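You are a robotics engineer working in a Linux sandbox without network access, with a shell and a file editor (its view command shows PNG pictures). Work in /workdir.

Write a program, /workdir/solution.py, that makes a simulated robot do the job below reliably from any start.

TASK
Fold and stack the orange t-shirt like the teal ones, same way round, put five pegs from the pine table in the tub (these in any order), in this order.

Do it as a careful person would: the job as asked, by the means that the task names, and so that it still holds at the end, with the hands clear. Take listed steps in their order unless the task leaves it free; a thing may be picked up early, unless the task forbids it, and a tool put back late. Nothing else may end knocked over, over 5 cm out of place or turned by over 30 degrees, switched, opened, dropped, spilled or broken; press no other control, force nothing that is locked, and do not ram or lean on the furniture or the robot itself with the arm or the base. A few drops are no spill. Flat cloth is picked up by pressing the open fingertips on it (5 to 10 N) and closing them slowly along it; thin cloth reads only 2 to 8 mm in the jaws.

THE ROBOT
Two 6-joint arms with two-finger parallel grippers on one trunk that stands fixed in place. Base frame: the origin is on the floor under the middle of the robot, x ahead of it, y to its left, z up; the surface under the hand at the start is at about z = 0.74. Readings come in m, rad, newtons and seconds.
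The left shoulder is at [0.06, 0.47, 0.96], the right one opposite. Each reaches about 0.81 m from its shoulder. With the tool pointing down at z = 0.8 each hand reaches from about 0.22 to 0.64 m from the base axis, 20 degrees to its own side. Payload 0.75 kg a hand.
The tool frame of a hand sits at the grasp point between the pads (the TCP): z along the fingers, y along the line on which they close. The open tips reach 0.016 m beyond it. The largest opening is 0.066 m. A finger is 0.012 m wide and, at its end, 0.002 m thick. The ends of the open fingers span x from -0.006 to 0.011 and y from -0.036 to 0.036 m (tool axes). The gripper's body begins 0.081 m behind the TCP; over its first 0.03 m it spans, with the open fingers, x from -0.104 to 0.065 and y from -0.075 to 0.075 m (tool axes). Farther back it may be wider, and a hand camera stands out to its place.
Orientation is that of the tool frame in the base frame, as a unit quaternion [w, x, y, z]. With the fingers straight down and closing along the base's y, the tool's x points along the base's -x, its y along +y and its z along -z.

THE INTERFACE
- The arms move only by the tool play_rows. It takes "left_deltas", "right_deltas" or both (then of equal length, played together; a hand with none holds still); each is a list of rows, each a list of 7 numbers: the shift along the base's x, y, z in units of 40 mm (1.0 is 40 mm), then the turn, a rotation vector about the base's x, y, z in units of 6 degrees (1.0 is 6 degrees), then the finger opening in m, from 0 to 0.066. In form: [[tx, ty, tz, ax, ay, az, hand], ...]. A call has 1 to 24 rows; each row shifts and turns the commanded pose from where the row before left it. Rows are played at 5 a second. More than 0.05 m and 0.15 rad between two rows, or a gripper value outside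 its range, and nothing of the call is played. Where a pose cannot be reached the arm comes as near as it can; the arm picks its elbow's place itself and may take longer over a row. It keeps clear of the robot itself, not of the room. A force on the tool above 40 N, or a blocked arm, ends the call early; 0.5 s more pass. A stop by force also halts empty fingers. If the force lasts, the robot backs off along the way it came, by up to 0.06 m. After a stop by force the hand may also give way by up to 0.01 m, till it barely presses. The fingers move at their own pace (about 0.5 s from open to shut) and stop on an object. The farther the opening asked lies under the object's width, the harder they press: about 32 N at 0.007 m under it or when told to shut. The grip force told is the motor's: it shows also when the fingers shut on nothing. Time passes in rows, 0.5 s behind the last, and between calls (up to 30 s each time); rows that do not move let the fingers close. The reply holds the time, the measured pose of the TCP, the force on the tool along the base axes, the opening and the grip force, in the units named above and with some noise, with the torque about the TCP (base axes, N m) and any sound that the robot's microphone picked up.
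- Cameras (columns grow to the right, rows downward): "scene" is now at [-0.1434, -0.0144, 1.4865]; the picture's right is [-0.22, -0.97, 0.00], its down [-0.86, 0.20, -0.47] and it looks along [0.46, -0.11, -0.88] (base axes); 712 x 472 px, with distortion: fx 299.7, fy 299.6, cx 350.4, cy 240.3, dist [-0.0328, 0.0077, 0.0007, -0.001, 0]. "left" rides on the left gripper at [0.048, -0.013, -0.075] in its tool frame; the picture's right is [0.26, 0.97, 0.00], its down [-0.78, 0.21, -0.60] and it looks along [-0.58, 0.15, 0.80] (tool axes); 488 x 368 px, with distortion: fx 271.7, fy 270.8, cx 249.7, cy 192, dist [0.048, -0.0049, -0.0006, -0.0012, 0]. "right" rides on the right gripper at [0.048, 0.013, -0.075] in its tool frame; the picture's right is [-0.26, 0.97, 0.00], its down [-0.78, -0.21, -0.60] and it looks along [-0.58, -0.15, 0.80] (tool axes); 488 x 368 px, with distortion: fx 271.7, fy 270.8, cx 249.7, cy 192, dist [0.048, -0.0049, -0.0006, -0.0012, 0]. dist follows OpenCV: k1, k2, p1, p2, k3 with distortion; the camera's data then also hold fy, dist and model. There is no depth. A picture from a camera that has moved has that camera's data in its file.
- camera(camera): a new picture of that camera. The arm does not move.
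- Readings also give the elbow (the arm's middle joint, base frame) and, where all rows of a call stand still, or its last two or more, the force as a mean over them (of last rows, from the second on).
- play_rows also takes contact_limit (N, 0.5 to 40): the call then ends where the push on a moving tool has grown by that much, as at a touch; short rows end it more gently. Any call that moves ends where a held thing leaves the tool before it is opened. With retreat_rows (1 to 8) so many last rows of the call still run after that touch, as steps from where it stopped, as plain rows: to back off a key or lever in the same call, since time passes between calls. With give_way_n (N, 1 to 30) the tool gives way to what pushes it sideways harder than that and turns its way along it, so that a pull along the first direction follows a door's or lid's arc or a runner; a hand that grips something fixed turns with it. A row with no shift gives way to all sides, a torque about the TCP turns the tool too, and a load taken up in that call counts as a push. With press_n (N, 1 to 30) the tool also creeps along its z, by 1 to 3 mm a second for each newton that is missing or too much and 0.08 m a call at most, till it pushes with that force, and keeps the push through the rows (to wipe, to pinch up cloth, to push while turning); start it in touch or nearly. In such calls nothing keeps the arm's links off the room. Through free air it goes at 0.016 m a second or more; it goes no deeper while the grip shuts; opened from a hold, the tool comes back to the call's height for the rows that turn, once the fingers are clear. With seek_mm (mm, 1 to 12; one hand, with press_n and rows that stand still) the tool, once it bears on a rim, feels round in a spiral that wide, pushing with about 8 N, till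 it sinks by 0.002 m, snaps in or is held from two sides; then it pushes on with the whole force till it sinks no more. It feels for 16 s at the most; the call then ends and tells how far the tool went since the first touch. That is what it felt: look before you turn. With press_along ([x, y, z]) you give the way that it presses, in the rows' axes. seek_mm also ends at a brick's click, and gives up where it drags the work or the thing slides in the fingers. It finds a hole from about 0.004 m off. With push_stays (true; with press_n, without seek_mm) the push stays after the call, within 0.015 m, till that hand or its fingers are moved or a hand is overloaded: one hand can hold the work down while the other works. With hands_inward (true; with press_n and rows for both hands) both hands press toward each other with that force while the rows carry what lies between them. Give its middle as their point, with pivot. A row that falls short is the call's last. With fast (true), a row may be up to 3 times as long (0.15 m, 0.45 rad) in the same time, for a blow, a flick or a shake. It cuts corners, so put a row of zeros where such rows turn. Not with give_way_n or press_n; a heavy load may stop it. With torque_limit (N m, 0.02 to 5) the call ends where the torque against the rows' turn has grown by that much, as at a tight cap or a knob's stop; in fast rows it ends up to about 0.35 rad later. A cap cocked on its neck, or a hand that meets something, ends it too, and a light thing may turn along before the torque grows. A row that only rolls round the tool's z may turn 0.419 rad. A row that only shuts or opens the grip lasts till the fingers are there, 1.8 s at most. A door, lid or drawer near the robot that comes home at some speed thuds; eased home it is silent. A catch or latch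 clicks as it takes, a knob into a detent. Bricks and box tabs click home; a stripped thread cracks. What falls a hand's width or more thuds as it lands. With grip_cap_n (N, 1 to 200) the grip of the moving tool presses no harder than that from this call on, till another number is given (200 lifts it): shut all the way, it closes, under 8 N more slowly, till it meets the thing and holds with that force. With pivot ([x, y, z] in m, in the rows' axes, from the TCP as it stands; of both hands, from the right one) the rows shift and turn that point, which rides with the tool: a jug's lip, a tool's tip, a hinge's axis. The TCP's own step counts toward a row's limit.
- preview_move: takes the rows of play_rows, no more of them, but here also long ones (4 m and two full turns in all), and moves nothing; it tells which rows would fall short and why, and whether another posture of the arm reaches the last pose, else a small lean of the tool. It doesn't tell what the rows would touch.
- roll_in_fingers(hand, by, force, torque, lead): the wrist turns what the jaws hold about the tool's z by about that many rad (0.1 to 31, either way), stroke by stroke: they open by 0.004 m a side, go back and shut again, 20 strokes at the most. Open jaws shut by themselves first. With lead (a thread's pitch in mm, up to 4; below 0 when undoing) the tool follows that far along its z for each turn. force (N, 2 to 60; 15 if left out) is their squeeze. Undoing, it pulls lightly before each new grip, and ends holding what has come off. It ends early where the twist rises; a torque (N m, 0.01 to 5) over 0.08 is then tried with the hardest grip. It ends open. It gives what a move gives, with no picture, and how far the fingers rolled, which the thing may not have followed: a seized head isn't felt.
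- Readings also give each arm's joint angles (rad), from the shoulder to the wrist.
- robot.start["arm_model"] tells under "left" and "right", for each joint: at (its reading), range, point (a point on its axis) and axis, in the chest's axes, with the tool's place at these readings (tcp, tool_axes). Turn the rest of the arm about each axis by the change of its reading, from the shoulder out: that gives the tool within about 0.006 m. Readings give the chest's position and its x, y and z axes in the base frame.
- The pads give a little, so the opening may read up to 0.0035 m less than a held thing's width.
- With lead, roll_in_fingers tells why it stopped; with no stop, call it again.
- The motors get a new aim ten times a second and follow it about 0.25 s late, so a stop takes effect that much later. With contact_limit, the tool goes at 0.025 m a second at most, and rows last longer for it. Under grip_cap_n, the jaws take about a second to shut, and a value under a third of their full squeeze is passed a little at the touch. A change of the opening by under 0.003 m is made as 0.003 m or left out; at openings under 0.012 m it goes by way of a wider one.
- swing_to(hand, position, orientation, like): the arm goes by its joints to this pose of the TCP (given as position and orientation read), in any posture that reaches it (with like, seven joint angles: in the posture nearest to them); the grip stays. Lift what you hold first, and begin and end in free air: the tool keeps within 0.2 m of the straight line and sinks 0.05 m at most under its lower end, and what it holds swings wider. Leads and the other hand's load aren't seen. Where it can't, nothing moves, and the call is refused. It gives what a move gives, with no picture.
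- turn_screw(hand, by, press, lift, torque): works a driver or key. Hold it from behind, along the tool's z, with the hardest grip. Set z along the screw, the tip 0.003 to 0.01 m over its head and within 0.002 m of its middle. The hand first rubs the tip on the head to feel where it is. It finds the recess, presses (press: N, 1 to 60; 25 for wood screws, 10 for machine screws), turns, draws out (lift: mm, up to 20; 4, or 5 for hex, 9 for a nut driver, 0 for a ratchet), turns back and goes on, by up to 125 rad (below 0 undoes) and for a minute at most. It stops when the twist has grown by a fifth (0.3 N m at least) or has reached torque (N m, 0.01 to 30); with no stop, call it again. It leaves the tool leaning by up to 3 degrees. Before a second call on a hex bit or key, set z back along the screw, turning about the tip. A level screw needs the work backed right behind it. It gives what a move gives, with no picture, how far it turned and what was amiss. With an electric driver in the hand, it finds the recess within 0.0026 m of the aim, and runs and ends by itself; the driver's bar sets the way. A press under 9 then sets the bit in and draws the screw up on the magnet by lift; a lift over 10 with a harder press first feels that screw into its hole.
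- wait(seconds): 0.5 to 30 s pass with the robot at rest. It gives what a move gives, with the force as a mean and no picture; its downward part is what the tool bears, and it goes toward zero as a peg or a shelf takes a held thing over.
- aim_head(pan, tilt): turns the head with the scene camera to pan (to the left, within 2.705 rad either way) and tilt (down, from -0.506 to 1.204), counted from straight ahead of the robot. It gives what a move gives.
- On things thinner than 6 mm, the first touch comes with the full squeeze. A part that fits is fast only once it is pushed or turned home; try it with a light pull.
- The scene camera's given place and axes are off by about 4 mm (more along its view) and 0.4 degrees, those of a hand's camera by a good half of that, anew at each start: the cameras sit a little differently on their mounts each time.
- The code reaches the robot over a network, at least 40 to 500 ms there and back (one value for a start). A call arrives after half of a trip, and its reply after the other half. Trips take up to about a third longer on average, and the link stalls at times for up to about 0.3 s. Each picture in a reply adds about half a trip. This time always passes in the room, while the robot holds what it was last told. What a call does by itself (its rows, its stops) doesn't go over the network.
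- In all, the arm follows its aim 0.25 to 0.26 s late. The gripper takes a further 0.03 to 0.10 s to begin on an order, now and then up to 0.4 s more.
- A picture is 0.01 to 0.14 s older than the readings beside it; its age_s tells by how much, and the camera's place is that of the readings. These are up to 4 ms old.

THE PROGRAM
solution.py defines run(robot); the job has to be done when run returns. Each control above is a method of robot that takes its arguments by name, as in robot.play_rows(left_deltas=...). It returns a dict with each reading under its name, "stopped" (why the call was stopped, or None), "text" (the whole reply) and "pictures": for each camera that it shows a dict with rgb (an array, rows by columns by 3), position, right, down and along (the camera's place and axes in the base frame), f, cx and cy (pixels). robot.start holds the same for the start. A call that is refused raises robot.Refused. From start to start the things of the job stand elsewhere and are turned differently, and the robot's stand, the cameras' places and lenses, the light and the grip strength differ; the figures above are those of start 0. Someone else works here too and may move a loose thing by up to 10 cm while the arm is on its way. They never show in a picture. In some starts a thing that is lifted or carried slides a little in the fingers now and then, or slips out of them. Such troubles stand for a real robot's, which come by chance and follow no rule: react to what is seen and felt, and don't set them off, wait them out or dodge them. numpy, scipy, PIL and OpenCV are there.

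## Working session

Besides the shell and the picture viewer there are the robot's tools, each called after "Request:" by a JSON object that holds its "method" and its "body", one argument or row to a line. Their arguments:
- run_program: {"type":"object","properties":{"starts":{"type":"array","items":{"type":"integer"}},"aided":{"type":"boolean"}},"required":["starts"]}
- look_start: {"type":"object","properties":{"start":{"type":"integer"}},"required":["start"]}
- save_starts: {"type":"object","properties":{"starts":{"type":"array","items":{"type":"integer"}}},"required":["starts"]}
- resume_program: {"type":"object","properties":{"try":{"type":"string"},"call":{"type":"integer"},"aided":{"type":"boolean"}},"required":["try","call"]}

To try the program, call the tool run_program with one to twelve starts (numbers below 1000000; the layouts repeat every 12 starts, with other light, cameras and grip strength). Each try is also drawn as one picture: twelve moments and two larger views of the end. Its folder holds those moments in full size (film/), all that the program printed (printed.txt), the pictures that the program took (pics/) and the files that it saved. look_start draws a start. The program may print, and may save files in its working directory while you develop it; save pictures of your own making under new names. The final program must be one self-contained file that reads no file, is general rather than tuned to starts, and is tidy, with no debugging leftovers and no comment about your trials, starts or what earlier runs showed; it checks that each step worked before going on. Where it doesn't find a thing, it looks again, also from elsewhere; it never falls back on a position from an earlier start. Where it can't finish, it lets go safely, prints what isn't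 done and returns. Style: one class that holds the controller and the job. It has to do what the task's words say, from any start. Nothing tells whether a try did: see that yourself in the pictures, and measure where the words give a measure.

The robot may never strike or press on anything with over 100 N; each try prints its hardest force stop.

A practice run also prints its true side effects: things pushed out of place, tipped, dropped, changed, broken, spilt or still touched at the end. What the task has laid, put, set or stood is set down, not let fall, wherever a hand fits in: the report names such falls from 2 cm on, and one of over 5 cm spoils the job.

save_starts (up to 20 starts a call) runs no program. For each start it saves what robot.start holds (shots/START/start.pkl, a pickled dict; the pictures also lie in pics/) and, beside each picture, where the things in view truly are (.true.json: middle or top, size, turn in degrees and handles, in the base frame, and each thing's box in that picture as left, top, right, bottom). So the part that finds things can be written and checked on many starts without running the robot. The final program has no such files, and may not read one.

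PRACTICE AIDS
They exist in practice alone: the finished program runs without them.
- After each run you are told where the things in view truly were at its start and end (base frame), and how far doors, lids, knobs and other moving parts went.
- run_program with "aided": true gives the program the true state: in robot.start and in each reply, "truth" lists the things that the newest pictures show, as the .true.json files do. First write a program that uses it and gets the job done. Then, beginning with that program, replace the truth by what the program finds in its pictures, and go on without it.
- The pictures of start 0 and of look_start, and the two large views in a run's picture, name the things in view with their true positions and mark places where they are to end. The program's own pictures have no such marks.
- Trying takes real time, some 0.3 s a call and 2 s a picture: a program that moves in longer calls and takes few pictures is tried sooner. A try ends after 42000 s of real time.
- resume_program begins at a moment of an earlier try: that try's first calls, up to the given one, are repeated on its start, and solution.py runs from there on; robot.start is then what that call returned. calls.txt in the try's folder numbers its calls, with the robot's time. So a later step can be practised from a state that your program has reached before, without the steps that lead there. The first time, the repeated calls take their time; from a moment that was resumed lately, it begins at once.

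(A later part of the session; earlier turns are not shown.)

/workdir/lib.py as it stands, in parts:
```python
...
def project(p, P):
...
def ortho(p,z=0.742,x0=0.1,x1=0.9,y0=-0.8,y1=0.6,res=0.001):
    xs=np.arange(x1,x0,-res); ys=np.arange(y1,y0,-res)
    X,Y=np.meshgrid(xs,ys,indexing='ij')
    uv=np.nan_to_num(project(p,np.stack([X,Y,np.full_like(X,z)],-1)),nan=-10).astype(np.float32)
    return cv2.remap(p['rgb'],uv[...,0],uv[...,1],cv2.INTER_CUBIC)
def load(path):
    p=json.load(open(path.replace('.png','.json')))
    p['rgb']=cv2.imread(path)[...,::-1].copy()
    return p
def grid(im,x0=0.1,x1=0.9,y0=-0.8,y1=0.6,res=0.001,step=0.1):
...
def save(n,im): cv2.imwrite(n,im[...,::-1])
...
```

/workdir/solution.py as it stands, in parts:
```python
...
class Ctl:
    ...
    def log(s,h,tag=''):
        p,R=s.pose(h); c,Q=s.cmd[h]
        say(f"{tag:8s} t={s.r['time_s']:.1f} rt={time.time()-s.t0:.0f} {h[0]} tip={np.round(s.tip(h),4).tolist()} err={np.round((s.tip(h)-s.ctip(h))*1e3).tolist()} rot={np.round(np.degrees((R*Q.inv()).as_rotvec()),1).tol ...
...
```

View /workdir/pics/a.png

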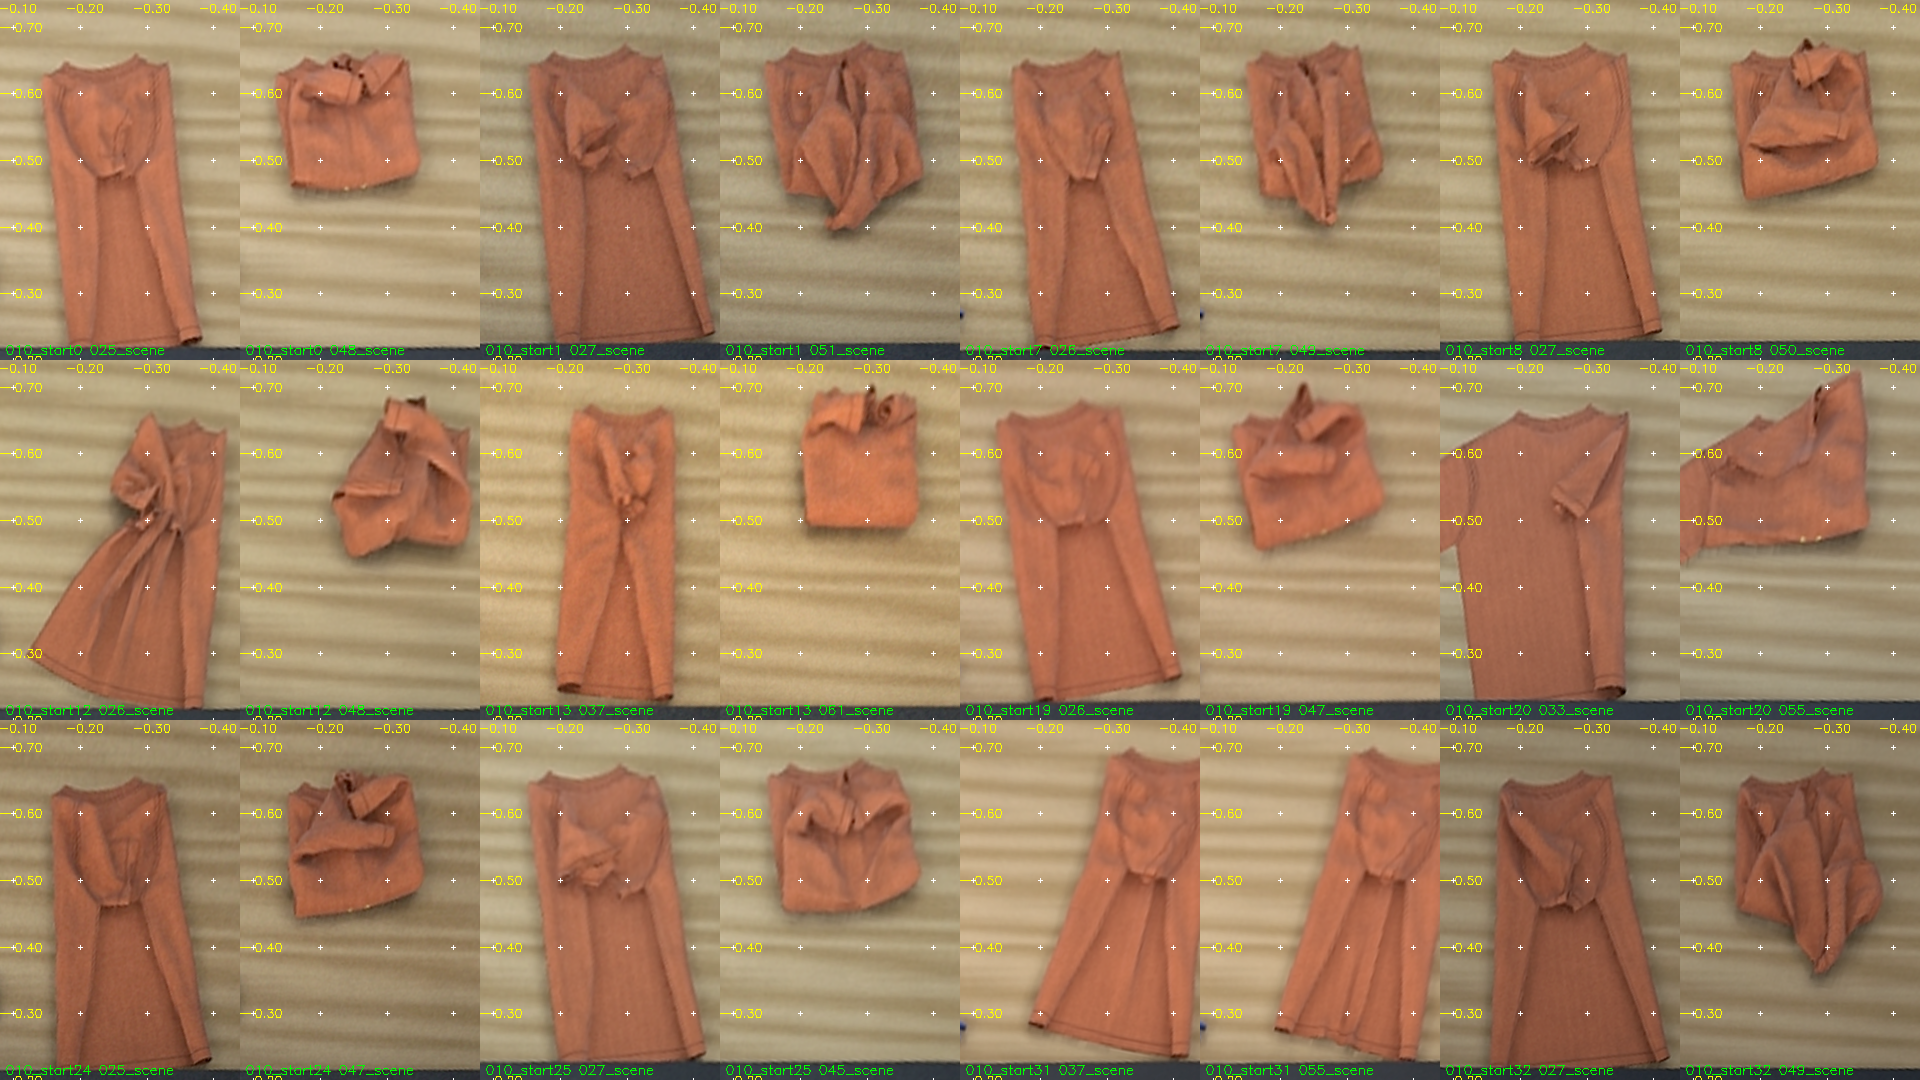

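```bash
cd /workdir; python3 - <<'E'
import glob,json
from lib import *
for i in range(12):
    print(i,[ (t['name'][:14],t.get('centre',t.get('top'))[:2],t.get('yaw')) for c in ('scene',) for t in json.load(open(f'shots/{i}/pics/000_{c}.true.json'))['things'] if 'peg'!=t['name']])
rows=[]
for st in (24,19):
    ims=[]
    fs=sorted(glob.glob(f'runs/011_start{st}/pics/*_left.png'))[-5:]
    for f in fs:
        im=load(f)['rgb'][::-1,::-1][0:330,84:404]; ims.append(cv2.resize(im,(300,310)))
    rows.append(np.hstack(ims))
ims=[]
for st,c in ((24,(0.355,-0.62)),(19,(0.35,-0.64))):
    p=load(sorted(glob.glob(f'runs/011_start{st}/pics/*_scene.png'))[-1])
    ims.append(ortho(p,0.8,c[0]-0.2,c[0]+0.2,c[1]-0.2,c[1]+0.2,0.4/375)[:375,:375])
    p=load(sorted(glob.glob(f'runs/011_start{st}/pics/*_right.png'))[-1])
    ims.append(ortho(p,0.81,c[0]-0.2,c[0]+0.2,c[1]-0.2,c[1]+0.2,0.4/375)[:375,:375])
rows.append(np.hstack(ims))
save('pics/b.png',np.clip(np.vstack(rows)*1.25,0,255).astype(np.uint8))
E
```

```text
0 [('orange t-shirt', [0.441, -0.265], None), ('peg tub', [0.739, 0.26], 75.0)]
1 [('orange t-shirt', [0.441, -0.264], None), ('peg tub', [0.699, 0.211], -175.0)]
2 [('orange t-shirt', [0.473, -0.121], None), ('peg tub', [0.597, 0.313], -99.0), ('tub', [0.597, 0.313], -99.0)]
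3 [('orange t-shirt', [0.506, -0.167], None), ('peg tub', [0.693, 0.413], 105.0), ('tub', [0.693, 0.413], 105.0)]
4 [('orange t-shirt', [0.441, -0.064], None), ('peg tub', [0.696, 0.247], -69.0), ('folded teal t-', [0.336, -0.394], -93.0), ('folded teal t-', [0.334, -0.393], -95.0)]
5 [('orange t-shirt', [0.43, -0.168], None), ('peg tub', [0.572, 0.384], 38.0), ('tub', [0.572, 0.384], 38.0)]
6 [('orange t-shirt', [0.47, -0.166], None), ('peg tub', [0.754, 0.379], -99.0), ('tub', [0.754, 0.379], -99.0)]
7 [('orange t-shirt', [0.456, -0.265], None), ('peg tub', [0.727, 0.302], -100.0), ('tub', [0.727, 0.302], -100.0)]
8 [('orange t-shirt', [0.441, -0.265], None), ('peg tub', [0.687, 0.298], 105.0)]
9 [('orange t-shirt', [0.441, -0.065], None), ('peg tub', [0.485, 0.381], 180.0), ('tub', [0.485, 0.381], 180.0)]
10 [('orange t-shirt', [0.488, -0.175], None), ('peg tub', [0.745, 0.326], 103.0), ('tub', [0.745, 0.326], 103.0)]
11 [('orange t-shirt', [0.491, -0.215], None), ('peg tub', [0.721, 0.288], -30.0), ('tub', [0.721, 0.288], -30.0)]
```

View /workdir/pics/b.png

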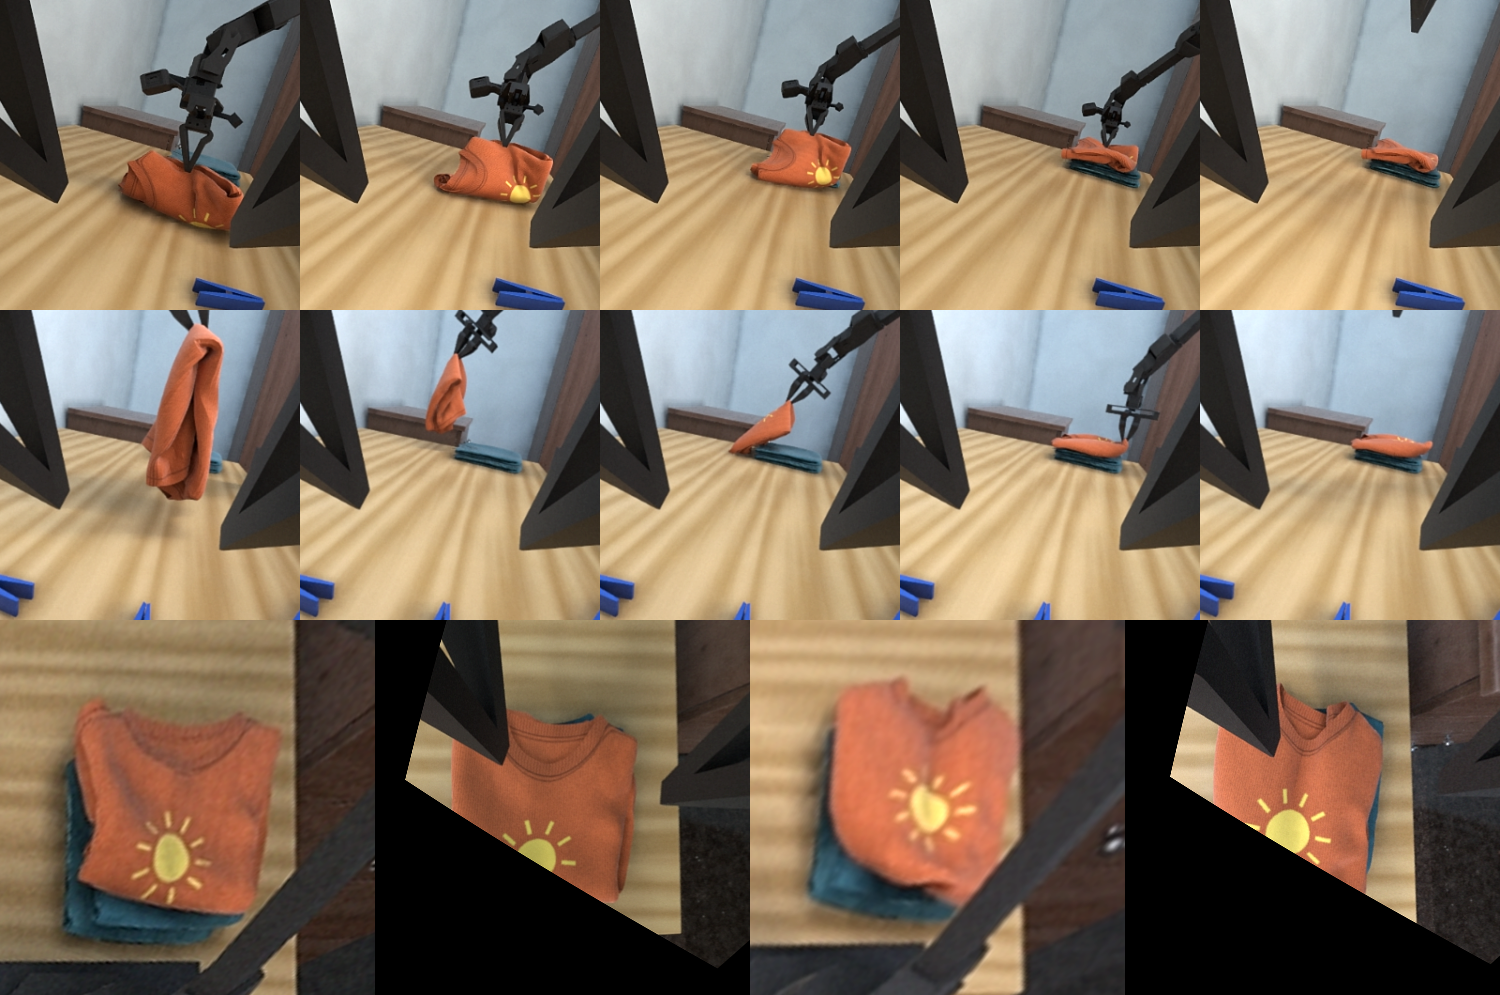

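```bash
cd /workdir; python3 - <<'E'
from lib import *
ims=[]
for i in (0,1,2,3,4,5,6,7,8,9,10,11):
    p=load(f'shots/{i}/pics/000_scene.png'); b=(0.15,0.85,-0.8,0.55); im=grid(ortho(p,0.75,*b,0.0028),*b,0.0028,0.2)
    cv2.putText(im,str(i),(200,240),0,0.7,(0,255,0),2); ims.append(im)
save('pics/c.png',np.vstack([np.hstack(ims[i:i+3]) for i in range(0,12,3)]))
E
```

```text
(no output)
```

View /workdir/pics/c.png

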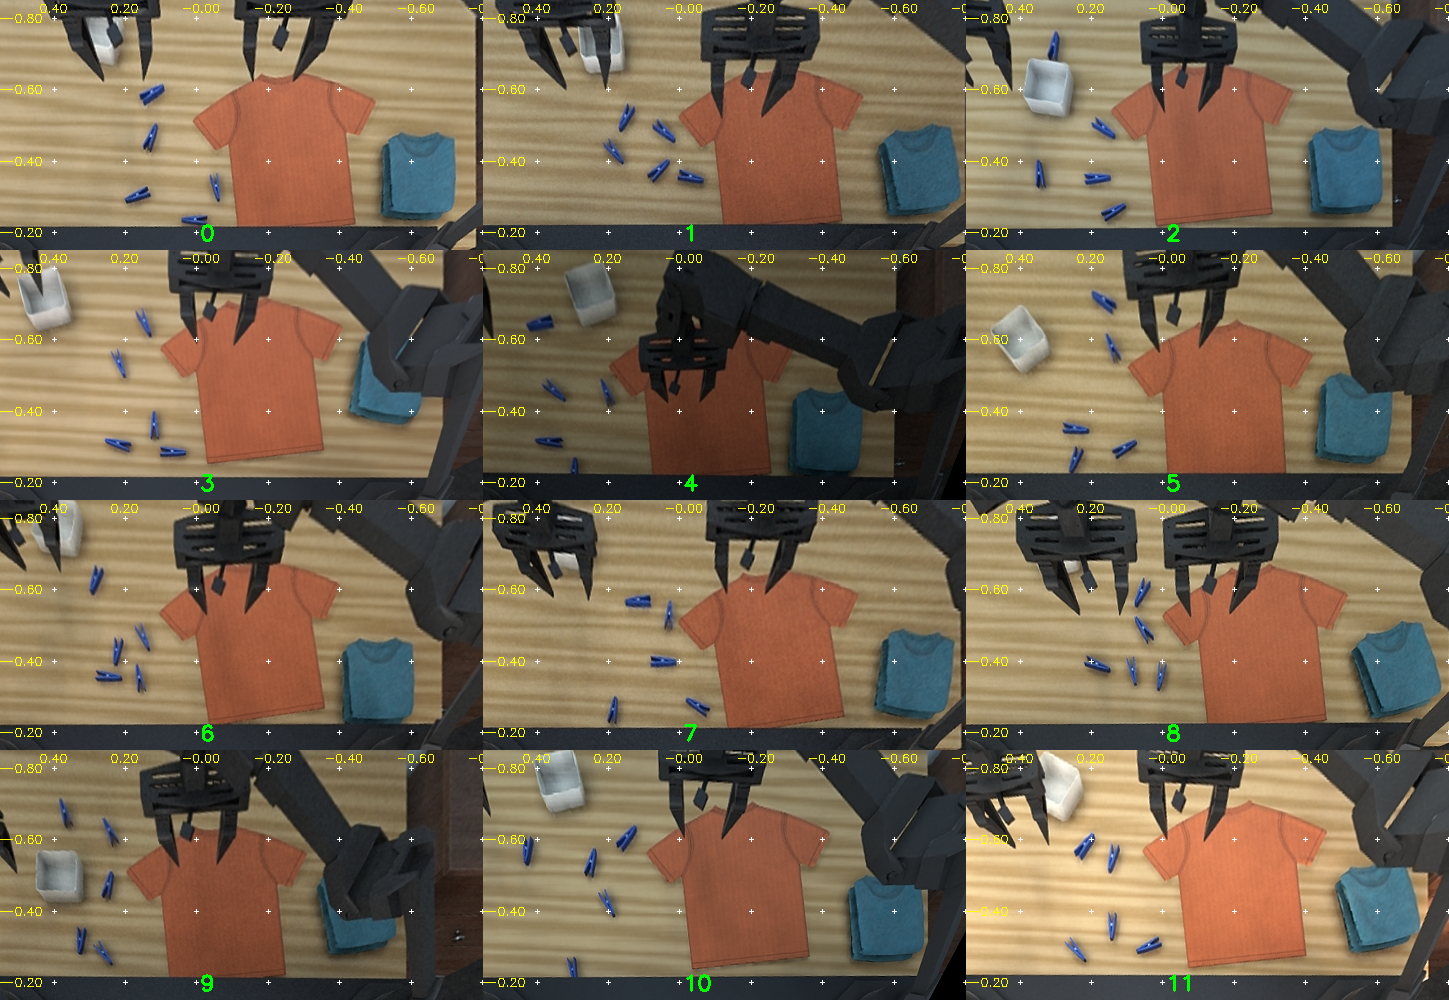

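```bash
cd /workdir; for i in 0 7 8 12 19 20 24 31; do echo == $i $(grep -h "FIT\|PEEK" runs/011_start$i/log.txt | head -5 | sed 's/ of .*//' | tr -s ' ' | tr '\n' ';'); grep -h "^close \|^close2\|^arc\|^open" runs/011_start$i/log.txt | head -8| sed 's/ rot=.*F=/ F=/; s/q=.*//; s/rt=[0-9]*//' | grep -v close2 | head -6; done; grep -h TEXT runs/011_start24/log.txt | head -1; sed -n 1,12p runs/011_start24/calls.txt | cut -c1-300
```

```text
== 0 FIT [ 0.2051 -0.2831] 6.1 0.79 0.0023; PEEK [ 0.6 -7.2] 15; FIT [ 0.2064 -0.2879] 4.8 0.79 0.0022; PEEK [ 0.5 -0.9] 13; FIT [ 0.2033 -0.2893] 7.7 0.77 0.0031;
close    t=9.8  r tip=[0.5401, -0.47, 0.742] err=[-2.0, -0.0, 10.0] F=[-8.0, 0.2, 11.4] o=0.0034 g=32.3 
arc      t=12.8  r tip=[0.5348, -0.2644, 0.7578] err=[-4.0, -4.0, 2.0] F=[-21.2, -14.8, 3.7] o=0.0029 g=32.8 
open     t=14.6  r tip=[0.5351, -0.2646, 0.758] err=[-4.0, -4.0, 2.0] F=[-5.7, -4.1, 4.1] o=0.012 g=0.1 
close    t=30.3  r tip=[0.5015, -0.0468, 0.7445] err=[1.0, 0.0, 12.0] F=[7.0, 6.1, 10.4] o=0.0057 g=5.6 
arc      t=34.6  r tip=[0.5382, -0.2554, 0.7624] err=[-1.0, -0.0, 6.0] F=[-0.7, 0.3, 4.7] o=0.0032 g=31.1 
open     t=35.9  r tip=[0.5369, -0.2551, 0.7589] err=[-2.0, 0.0, 6.0] F=[3.5, 0.4, 5.2] o=0.0122 g=0.0 
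== 7 FIT [ 0.2154 -0.3024] 9.0 0.87 0.0032; PEEK [-0.8 -1.4] 20; FIT [ 0.2137 -0.305 ] 6.6 0.79 0.0023; PEEK [ 4.3 -3.9] 10; FIT [ 0.2325 -0.3003] -0.3 0.65 0.0027;
close    t=12.6  r tip=[0.5578, -0.4615, 0.7425] err=[0.0, -1.0, 14.0] F=[-12.4, -0.6, 12.8] o=0.005 g=7.3 
arc      t=16.7  r tip=[0.5449, -0.2656, 0.7573] err=[-5.0, -2.0, 1.0] F=[-22.8, -15.6, 4.3] o=0.0043 g=5.3 
open     t=22.3  r tip=[0.5456, -0.2663, 0.7581] err=[-5.0, -2.0, 2.0] F=[-23.0, -16.0, 5.3] o=0.0124 g=0.1 
close    t=38.7  r tip=[0.506, -0.0604, 0.744] err=[-3.0, 3.0, 12.0] F=[-3.6, -2.8, 11.0] o=0.0049 g=6.3 
arc      t=42.8  r tip=[0.5495, -0.255, 0.7616] err=[-3.0, 2.0, 6.0] F=[-3.7, 0.7, 5.0] o=0.0041 g=4.4 
open     t=44.1  r tip=[0.5482, -0.2549, 0.7576] err=[-4.0, 2.0, 4.0] F=[-8.7, -0.2, 4.8] o=0.0121 g=0.2 
== 8 FIT [ 0.2229 -0.2965] 6.5 0.76 0.0041; PEEK [-3.4 -5.9] 12; FIT [ 0.2219 -0.297 ] 5.2 0.79 0.0021; PEEK [-6.2 10.9] 9; FIT [ 0.2248 -0.3213] 12.5 0.59 0.0037;
close    t=10.5  r tip=[0.5546, -0.4809, 0.7422] err=[1.0, -1.0, 14.0] F=[-12.8, 0.1, 12.7] o=0.0032 g=30.4 
arc      t=13.6  r tip=[0.5602, -0.2734, 0.7576] err=[-5.0, -4.0, 2.0] F=[-22.9, -16.0, 4.3] o=0.0034 g=30.9 
open     t=16.0  r tip=[0.5616, -0.2727, 0.7583] err=[-4.0, -3.0, 2.0] F=[-23.4, -15.7, 4.0] o=0.0123 g=0.1 
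close    t=28.6  r tip=[0.5076, -0.041, 0.7449] err=[2.0, 5.0, 11.0] F=[14.6, 15.2, 9.9] o=0.0032 g=30.6 
arc      t=31.6  r tip=[0.5557, -0.247, 0.7578] err=[-3.0, 2.0, 2.0] F=[-15.1, -1.9, 4.6] o=0.003 g=30.8 
open     t=32.8  r tip=[0.5559, -0.247, 0.7581] err=[-3.0, 2.0, 2.0] F=[-17.8, -2.5, 4.3] o=0.012 g=0.0 
== 12 FIT [ 0.2034 -0.2797] 5.6 0.79 0.0022; PEEK [ -0.8 -10.6] 23; FIT [ 0.2032 -0.2845] 4.2 0.79 0.0024; PEEK [-0.2 -5.2] 13; FIT [ 0.1984 -0.2839] 6.5 0.78 0.0047;
close    t=15.1  r tip=[0.5233, -0.4668, 0.742] err=[0.0, 0.0, 12.0] F=[-10.6, -1.0, 14.1] o=0.0065 g=5.0 
arc      t=19.8  r tip=[0.5214, -0.2742, 0.7584] err=[-4.0, -3.0, 2.0] F=[-18.2, -13.7, 4.5] o=0.0031 g=22.7 
open     t=21.9  r tip=[0.5215, -0.2737, 0.7583] err=[-4.0, -3.0, 3.0] F=[-17.8, -13.0, 5.8] o=0.0121 g=0.1 
close    t=41.7  r tip=[0.4893, -0.0587, 0.744] err=[-1.0, 2.0, 11.0] F=[-11.8, -9.7, 9.4] o=0.0068 g=2.6 
arc      t=46.5  r tip=[0.5229, -0.2533, 0.7616] err=[-1.0, 1.0, 6.0] F=[2.2, 0.9, 4.3] o=0.0031 g=22.5 
open     t=48.0  r tip=[0.5224, -0.253, 0.7594] err=[-1.0, 1.0, 6.0] F=[0.3, 0.1, 4.4] o=0.0121 g=0.0 
== 19 FIT [ 0.2288 -0.2959] 9.9 0.87 0.0028; PEEK [ -9.9 -17.2] 11; FIT [ 0.2271 -0.298 ] 8.6 0.81 0.0023; PEEK [ 3.5 -6. ] 12; FIT [ 0.2234 -0.2997] 11.6 0.67 0.0051;
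close    t=14.7  r tip=[0.5659, -0.4701, 0.7426] err=[-2.0, 2.0, 11.0] F=[-8.6, 2.1, 9.9] o=0.0054 g=6.0 
arc      t=19.0  r tip=[0.5459, -0.2643, 0.7582] err=[-6.0, -1.0, 2.0] F=[-21.6, -15.8, 3.8] o=0.0048 g=3.7 
open     t=20.1  r tip=[0.5471, -0.2646, 0.758] err=[-4.0, -2.0, 2.0] F=[-21.4, -16.1, 5.3] o=0.0116 g=0.2 
close    t=37.1  r tip=[0.509, -0.0425, 0.7444] err=[-2.0, 4.0, 13.0] F=[-13.0, -11.5, 11.0] o=0.0054 g=3.4 
arc      t=41.3  r tip=[0.555, -0.2475, 0.7603] err=[-5.0, 0.0, 4.0] F=[-20.5, -3.4, 4.4] o=0.0027 g=30.6 
open     t=42.9  r tip=[0.5556, -0.2475, 0.7581] err=[-5.0, 0.0, 4.0] F=[-18.7, -3.2, 4.5] o=0.0119 g=0.0 
== 20 FIT [ 0.2186 -0.2933] 5.7 0.78 0.0028; PEEK [-3.1 -5.4] 15; FIT [ 0.2173 -0.2955] 4.9 0.79 0.0018; PEEK [-8.7 15.1] 9; FIT [ 0.2195 -0.3133] 10.4 0.52 0.0048;
close    t=10.9  r tip=[0.547, -0.4828, 0.7419] err=[2.0, -0.0, 12.0] F=[-3.5, -0.3, 12.1] o=0.0037 g=26.0 
arc      t=14.0  r tip=[0.5389, -0.2709, 0.7561] err=[-6.0, -4.0, 0.0] F=[-20.9, -15.3, 4.6] o=0.0034 g=25.7 
open     t=15.5  r tip=[0.5399, -0.2704, 0.7572] err=[-5.0, -3.0, -0.0] F=[-21.1, -14.4, 4.0] o=0.0124 g=0.1 
close    t=29.7  r tip=[0.4995, -0.0352, 0.7449] err=[0.0, 0.0, 12.0] F=[13.6, 13.7, 11.7] o=0.0034 g=26.5 
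arc      t=32.8  r tip=[0.5353, -0.2531, 0.7626] err=[-1.0, -1.0, 7.0] F=[-0.4, 0.5, 4.1] o=0.0032 g=26.0 
open     t=34.3  r tip=[0.5328, -0.253, 0.7575] err=[-4.0, -1.0, 5.0] F=[-0.7, -0.4, 5.2] o=0.0122 g=0.0 
== 24 FIT [ 0.2027 -0.2875] 6.1 0.8 0.0023; PEEK [-1.4 -2.4] 18; FIT [ 0.2033 -0.2909] 3.7 0.79 0.0023; PEEK [-0.4 0.7] 14; FIT [ 0.2013 -0.2842] -2.1 0.63 0.0033;
close    t=14.9  r tip=[0.5369, -0.4637, 0.7419] err=[0.0, 1.0, 14.0] F=[-11.3, -0.7, 13.5] o=0.0049 g=5.4 
arc      t=19.9  r tip=[0.5344, -0.2683, 0.7584] err=[-4.0, -1.0, 2.0] F=[-20.4, -14.7, 4.4] o=0.0046 g=3.7 
open     t=26.7  r tip=[0.5361, -0.2678, 0.7589] err=[-3.0, -1.0, 3.0] F=[-19.6, -13.0, 4.3] o=0.0123 g=0.0 
close    t=45.5  r tip=[0.5047, -0.0569, 0.7441] err=[1.0, 2.0, 16.0] F=[-3.4, -3.0, 12.5] o=0.0049 g=6.4 
arc      t=50.5  r tip=[0.5394, -0.2551, 0.7633] err=[1.0, 1.0, 7.0] F=[1.8, 0.6, 4.4] o=0.0046 g=5.2 
open     t=52.1  r tip=[0.5385, -0.2551, 0.7611] err=[-0.0, 1.0, 9.0] F=[2.8, -0.3, 4.6] o=0.0126 g=0.1 
== 31 FIT [ 0.2367 -0.3084] 9.3 0.86 0.0035; PEEK [-2. -3.4] 15; FIT [ 0.2385 -0.312 ] 8.2 0.84 0.0021; PEEK [-4.8 8.3] 8; FIT [ 0.2398 -0.3075] 10.6 0.74 0.0044;
close    t=8.9  r tip=[0.5668, -0.464, 0.7423] err=[0.0, 3.0, 14.0] F=[-11.8, 0.9, 13.1] o=0.0032 g=26.1 
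arc      t=12.1  r tip=[0.5516, -0.2746, 0.7585] err=[-4.0, -2.0, 2.0] F=[-21.9, -15.2, 4.7] o=0.0029 g=26.1 
open     t=13.5  r tip=[0.5527, -0.2739, 0.7585] err=[-3.0, -2.0, 3.0] F=[-22.5, -15.6, 4.2] o=0.012 g=0.1 
close    t=31.3  r tip=[0.5017, -0.053, 0.7439] err=[0.0, 2.0, 14.0] F=[-4.1, -3.6, 11.7] o=0.0063 g=3.7 
arc      t=35.8  r tip=[0.5452, -0.2458, 0.7602] err=[-5.0, 1.0, 4.0] F=[-17.0, -2.9, 6.0] o=0.0034 g=26.0 
open     t=37.2  r tip=[0.5449, -0.2463, 0.7588] err=[-5.0, 0.0, 4.0] F=[-17.9, -3.1, 4.8] o=0.0124 g=0.0 
   TEXT time_s: 14.9 | left_position: [0.3017, 0.2481, 1.0046] | left_orientation: [-0.005, 0.0, 1.0, 0.003] | left_contact_force: [12.8, -12.6, 3.5] | left_mean force: [12.04, -11.86, 4.43] | left_torque: [0.26, 0.35, 0.03] | left_opening: 0.0661 | left_gripper_force: 0.0 | left_joint angles: [0.74, -0.077, 0.0, 1.847, 0. .... les: [0.012, 0.71, 0.0, 1.55, 0.005, 0.86, 0.424] | right_elbow: [0.3009, -0.467, 1.149] | right joints allow a turn about the tool's z of: [2.618, -3.491] | chest position: [-0.0003, 0.0001, 0.96] | chest axes: [[1.0, 0.0, 0.0002], [0.0, 1.0, -0.0002], [-0.0002, 0.0002, 1.0]] | head pan, tilt: [-0.281, 0.85]
1 2.6 s play_rows
2 3.1 s camera
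3 6.5 s play_rows
4 7.1 s camera
5 8.9 s play_rows
6 14.9 s play_rows
7 16.6 s play_rows
8 19.9 s play_rows
9 26.7 s play_rows
10 29.6 s play_rows
11 32.3 s play_rows
12 32.8 s camera
```

```bash
cd /workdir; ls -d runs/00[2-7]*start* | tr '\n' ' '; echo; d=$(ls -d runs/007*); ls $d; sed -n '/^def run/,$p' $d/solution.py | cut -c1-220 | head -50; head -c 1500 $d/printed.txt; grep -h '!!' runs/01*/log.txt | sed 's/[0-9.]\+/N/g' | sort | uniq -c | sort -rn | head -8 | cut -c1-260; python3 - <<'E'
import glob
from lib import *
a=load(sorted(glob.glob('runs/011_start24/pics/*_left.png'))[-5])['rgb'][::-1,::-1][10:230,170:370]
b=load(sorted(glob.glob('runs/011_start19/pics/*_left.png'))[-2])['rgb'][::-1,::-1][40:172,250:370]
c=load('shots/4/pics/000_scene.png')['rgb']; c=load('shots/0/pics/000_scene.png')['rgb'][40:172,150:270]
save('pics/a.png',np.hstack([cv2.resize((255*(x/255.)**0.6).astype(np.uint8),(400,440),interpolation=cv2.INTER_CUBIC) for x in (a,b,c)]))
E
```

```text
runs/002_start2 runs/003_start0 runs/004_start0 runs/004_start1 runs/004_start12 runs/004_start8 runs/006_start0 runs/006_start1 runs/006_start12 runs/006_start13 runs/006_start19 runs/006_start20 runs/006_start24 runs/006_start25 runs/006_start31 runs/006_start32 runs/006_start7 runs/006_start8 runs/007_start8 
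calls.txt
film
film.png
log.txt
pics
printed.txt
solution.py
def run(robot):
    s=Ctl(robot)
    s.play({'left':s.line('left',[(xyz((0.33,0.2),0.2),orient(0),0.03)]),'right':s.line('right',[(xyz((0.33,-0.2),0.2),orient(0),0.03)])})
    say(pv(s,{'right':[(xyz((0.33,-0.2),0.1),orient(0),0.03)]}))
    for y in (-0.15,-0.4):
      for yaw in (0,90,-90):
        out=[]
        for lean in (-20,-10,0,15,30):
            lo,hi=0.14,0.36
            for _ in range(6):
                x=(lo+hi)/2; R=orient(D(yaw),(D(lean),0))
                t=pv(s,{'right':[(xyz((0.36,y),0.05),R,0.036),(xyz((0.36,y),0),R,0.036),(xyz((x,y),0.0),R,0.036)]})
                if 'short' in t: lo=x; why=t
                else: hi=x
            out.append(round(hi,3))
        say('y',y,'yaw',yaw,out)
    say(why)
    for x in (0.23,0.62):
      for yaw in (0,35,60,90,-45,-90):
        out=[]
        for lean in (0,20,35):
            lo,hi=0.0,0.2
            for _ in range(5):
                d=(lo+hi)/2; W={}
                for h,sg in (('left',1),('right',-1)):
                    p=np.array([x,sg*d]); rad=p-SH[h][:2]; rad/=np.linalg.norm(rad)
                    R=orient(-sg*D(yaw),rad*D(max(lean,32) if x>0.5 else lean) if lean<35 or x<0.5 else rad*D(42))
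                    W[h]=[(xyz((min(x,0.55) if x>0.5 else 0.33,sg*0.2),0.05),R,0.03),(xyz((x,sg*0.2),0.0),R,0.03),(xyz(p,0),R,0.03)]
                t=pv(s,W)
                if 'short' in t: lo=d; why=t
                else: hi=d
            out.append(round(hi,3))
        say('x',x,'yaw',yaw,out,why[:150])
    s.play({'left':s.line('left',[(xyz((0.36,0.3),0.03),orient(D(180-20),(-D(25),0)),0.066)])}); s.look('left')
    s.play({'left':s.line('left',[(xyz((0.36,0.3),0.13),None,0.066)])}); s.look('left')

START={(0.351, -0.0427, 1.0256): 3, (0.323, -0.1458, 1.0637): 56, (0.2848, -0.054, 0.9461): 23, (0.2788, -0.0799, 1.0441): 8, (0.2891, -0.0219, 1.0541): 5, (0.2891, -0.024, 1.0571): 17, (0.2886, 0.0184, 0.9444): 21, (0.2
     27    !! right hand out of reach, approached as far as the arm can: row N (row N: joint N at its end (N is at the shoulder); short by N m and N rad)
      8    !! left hand out of reach, approached as far as the arm can: row N (row N: joint N at its end (N is at the shoulder); short by N m and N rad)
      1    !! left hand out of reach, approached as far as the arm can: row N (row N: the arm is stretched; short by N m and N rad)
      1    !! left hand out of reach, approached as far as the arm can: row N (row N: joint N, N at its end (N is at the shoulder); short by N m and N rad)
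```

View /workdir/pics/a.png

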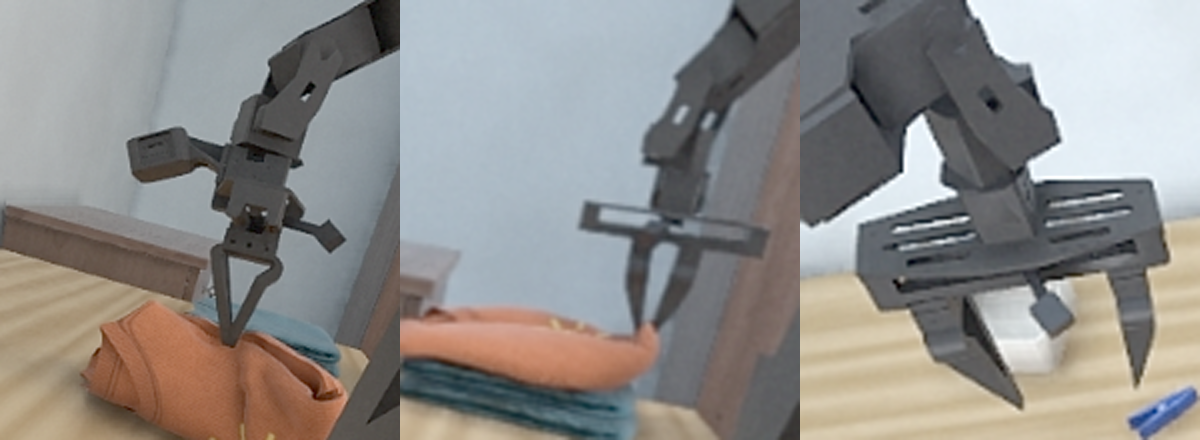

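```bash
cd /workdir; cut -c1-330 runs/007_start8/log.txt | sed -n 3,14p; grep -n "def pv" -A8 runs/007_start8/solution.py | cut -c1-200; python3 - <<'E'
from lib import *
import pickle
for i in (0,4,11,13,20,36):
    s=pickle.load(open(f'shots/{i}/start.pkl','rb')); p=s['pictures']['scene']
    print(i,s['head pan, tilt'],np.round(p['position'],3),[k for k in p if k!='rgb'] if i==0 else '')
    c=cv2.GaussianBlur(p['rgb'].astype(np.float32),(0,0),0.6)+4
    for t in json.load(open(f'shots/{i}/pics/000_scene.true.json'))['things']:
        if t['name'] in('peg',) and i!=0: continue
        P=np.array(t.get('centre',t.get('top'))); 
        if t['name']=='peg': P=P+np.r_[np.cos(np.radians(t['yaw'])),np.sin(np.radians(t['yaw'])),0]*0.02
        u,v=project(p,P).round().astype(int); x=c[v,u]
        print('   ',t['name'],t.get('yaw'),t.get('size'),np.log(x[0]/x[1]).round(2),np.log(x[2]/x[1]).round(2),x.mean().round())
    if i==11: break
E
```

```text
every row is in reach
y -0.15 yaw 0 [0.181, 0.195, 0.233, 0.267, 0.281]
y -0.15 yaw 90 [0.195, 0.205, 0.219, 0.274, 0.298]
y -0.15 yaw -90 [0.198, 0.209, 0.223, 0.277, 0.36]
y -0.4 yaw 0 [0.181, 0.192, 0.233, 0.267, 0.315]
y -0.4 yaw 90 [0.202, 0.219, 0.236, 0.274, 0.298]
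y -0.4 yaw -90 [0.205, 0.223, 0.243, 0.302, 0.36]
right hand would fall short: row 1, 2, 3 (row 1: joint 6 at its end (1 is at the shoulder); short by 0.022 m and 0.14 rad; another posture of the arm reaches the last pose)
x 0.23 yaw 0 [0.2, 0.2, 0.2] left hand would fall short: row 2, 3 (row 2: the arm would meet the robot's body; short by 0.045 m and 0.0 rad; no clear posture reaches the last pose
x 0.23 yaw 35 [0.2, 0.2, 0.2] left hand would fall short: row 2, 3 (row 2: the arm would meet the robot's body; short by 0.04 m and 0.0 rad; no clear posture reaches the last pose 
x 0.23 yaw 60 [0.05, 0.2, 0.2] left hand would fall short: row 2, 3 (row 2: the arm would meet the robot's body; short by 0.051 m and 0.0 rad; no clear posture reaches the last pose
x 0.23 yaw 90 [0.069, 0.2, 0.2] left hand would fall short: row 2, 3 (row 2: joint 6 at its end (1 is at the shoulder); short by 0.087 m and 0.0 rad; no clear posture reaches the las
160:def pv(s,ways):
161-    a={h+'_deltas':s.rows(h,w)[0] for h,w in ways.items()}
162-    r=s.robot.preview_move(**a)
163-    return r['text']
164-def run(robot):
165-    s=Ctl(robot)
166-    s.play({'left':s.line('left',[(xyz((0.33,0.2),0.2),orient(0),0.03)]),'right':s.line('right',[(xyz((0.33,-0.2),0.2),orient(0),0.03)])})
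167-    say(pv(s,{'right':[(xyz((0.33,-0.2),0.1),orient(0),0.03)]}))
168-    for y in (-0.15,-0.4):
0 [-0.223, 1.077] [-0.143 -0.014  1.486] ['position', 'right', 'down', 'along', 'f', 'cx', 'cy', 'fy', 'dist', 'model', 'age_s']
    orange t-shirt None None 0.54 -0.31 124.0
    peg 112.0 [0.072, 0.022, 0.016] -0.37 0.6 84.0
    peg tub 75.0 [0.104, 0.104] -0.05 0.01 197.0
    peg -169.0 [0.072, 0.022, 0.016] -0.13 0.36 107.0
    peg -60.0 [0.072, 0.022, 0.016] -0.32 0.64 71.0
    peg 89.0 [0.072, 0.022, 0.016] -0.33 0.56 99.0
    peg -23.0 [0.072, 0.022, 0.016] 0.06 0.01 108.0
4 [0.229, 0.948] [-0.135  0.017  1.496] 
    orange t-shirt None None 0.51 -0.3 37.0
    peg tub -69.0 [0.104, 0.104] -0.02 -0.04 120.0
    folded teal t-shirt -93.0 [0.189, 0.229, 0.021] -0.62 0.18 54.0
    folded teal t-shirt -95.0 [0.189, 0.229, 0.021] -0.61 0.16 53.0
11 [-0.279, 1.073] [-0.144 -0.018  1.487] 
    orange t-shirt None None 0.54 -0.38 151.0
    peg tub -30.0 [0.104, 0.104] -0.01 -0.04 239.0
    tub -30.0 [0.11, 0.11, 0.045] -0.0 -0.04 243.0
```

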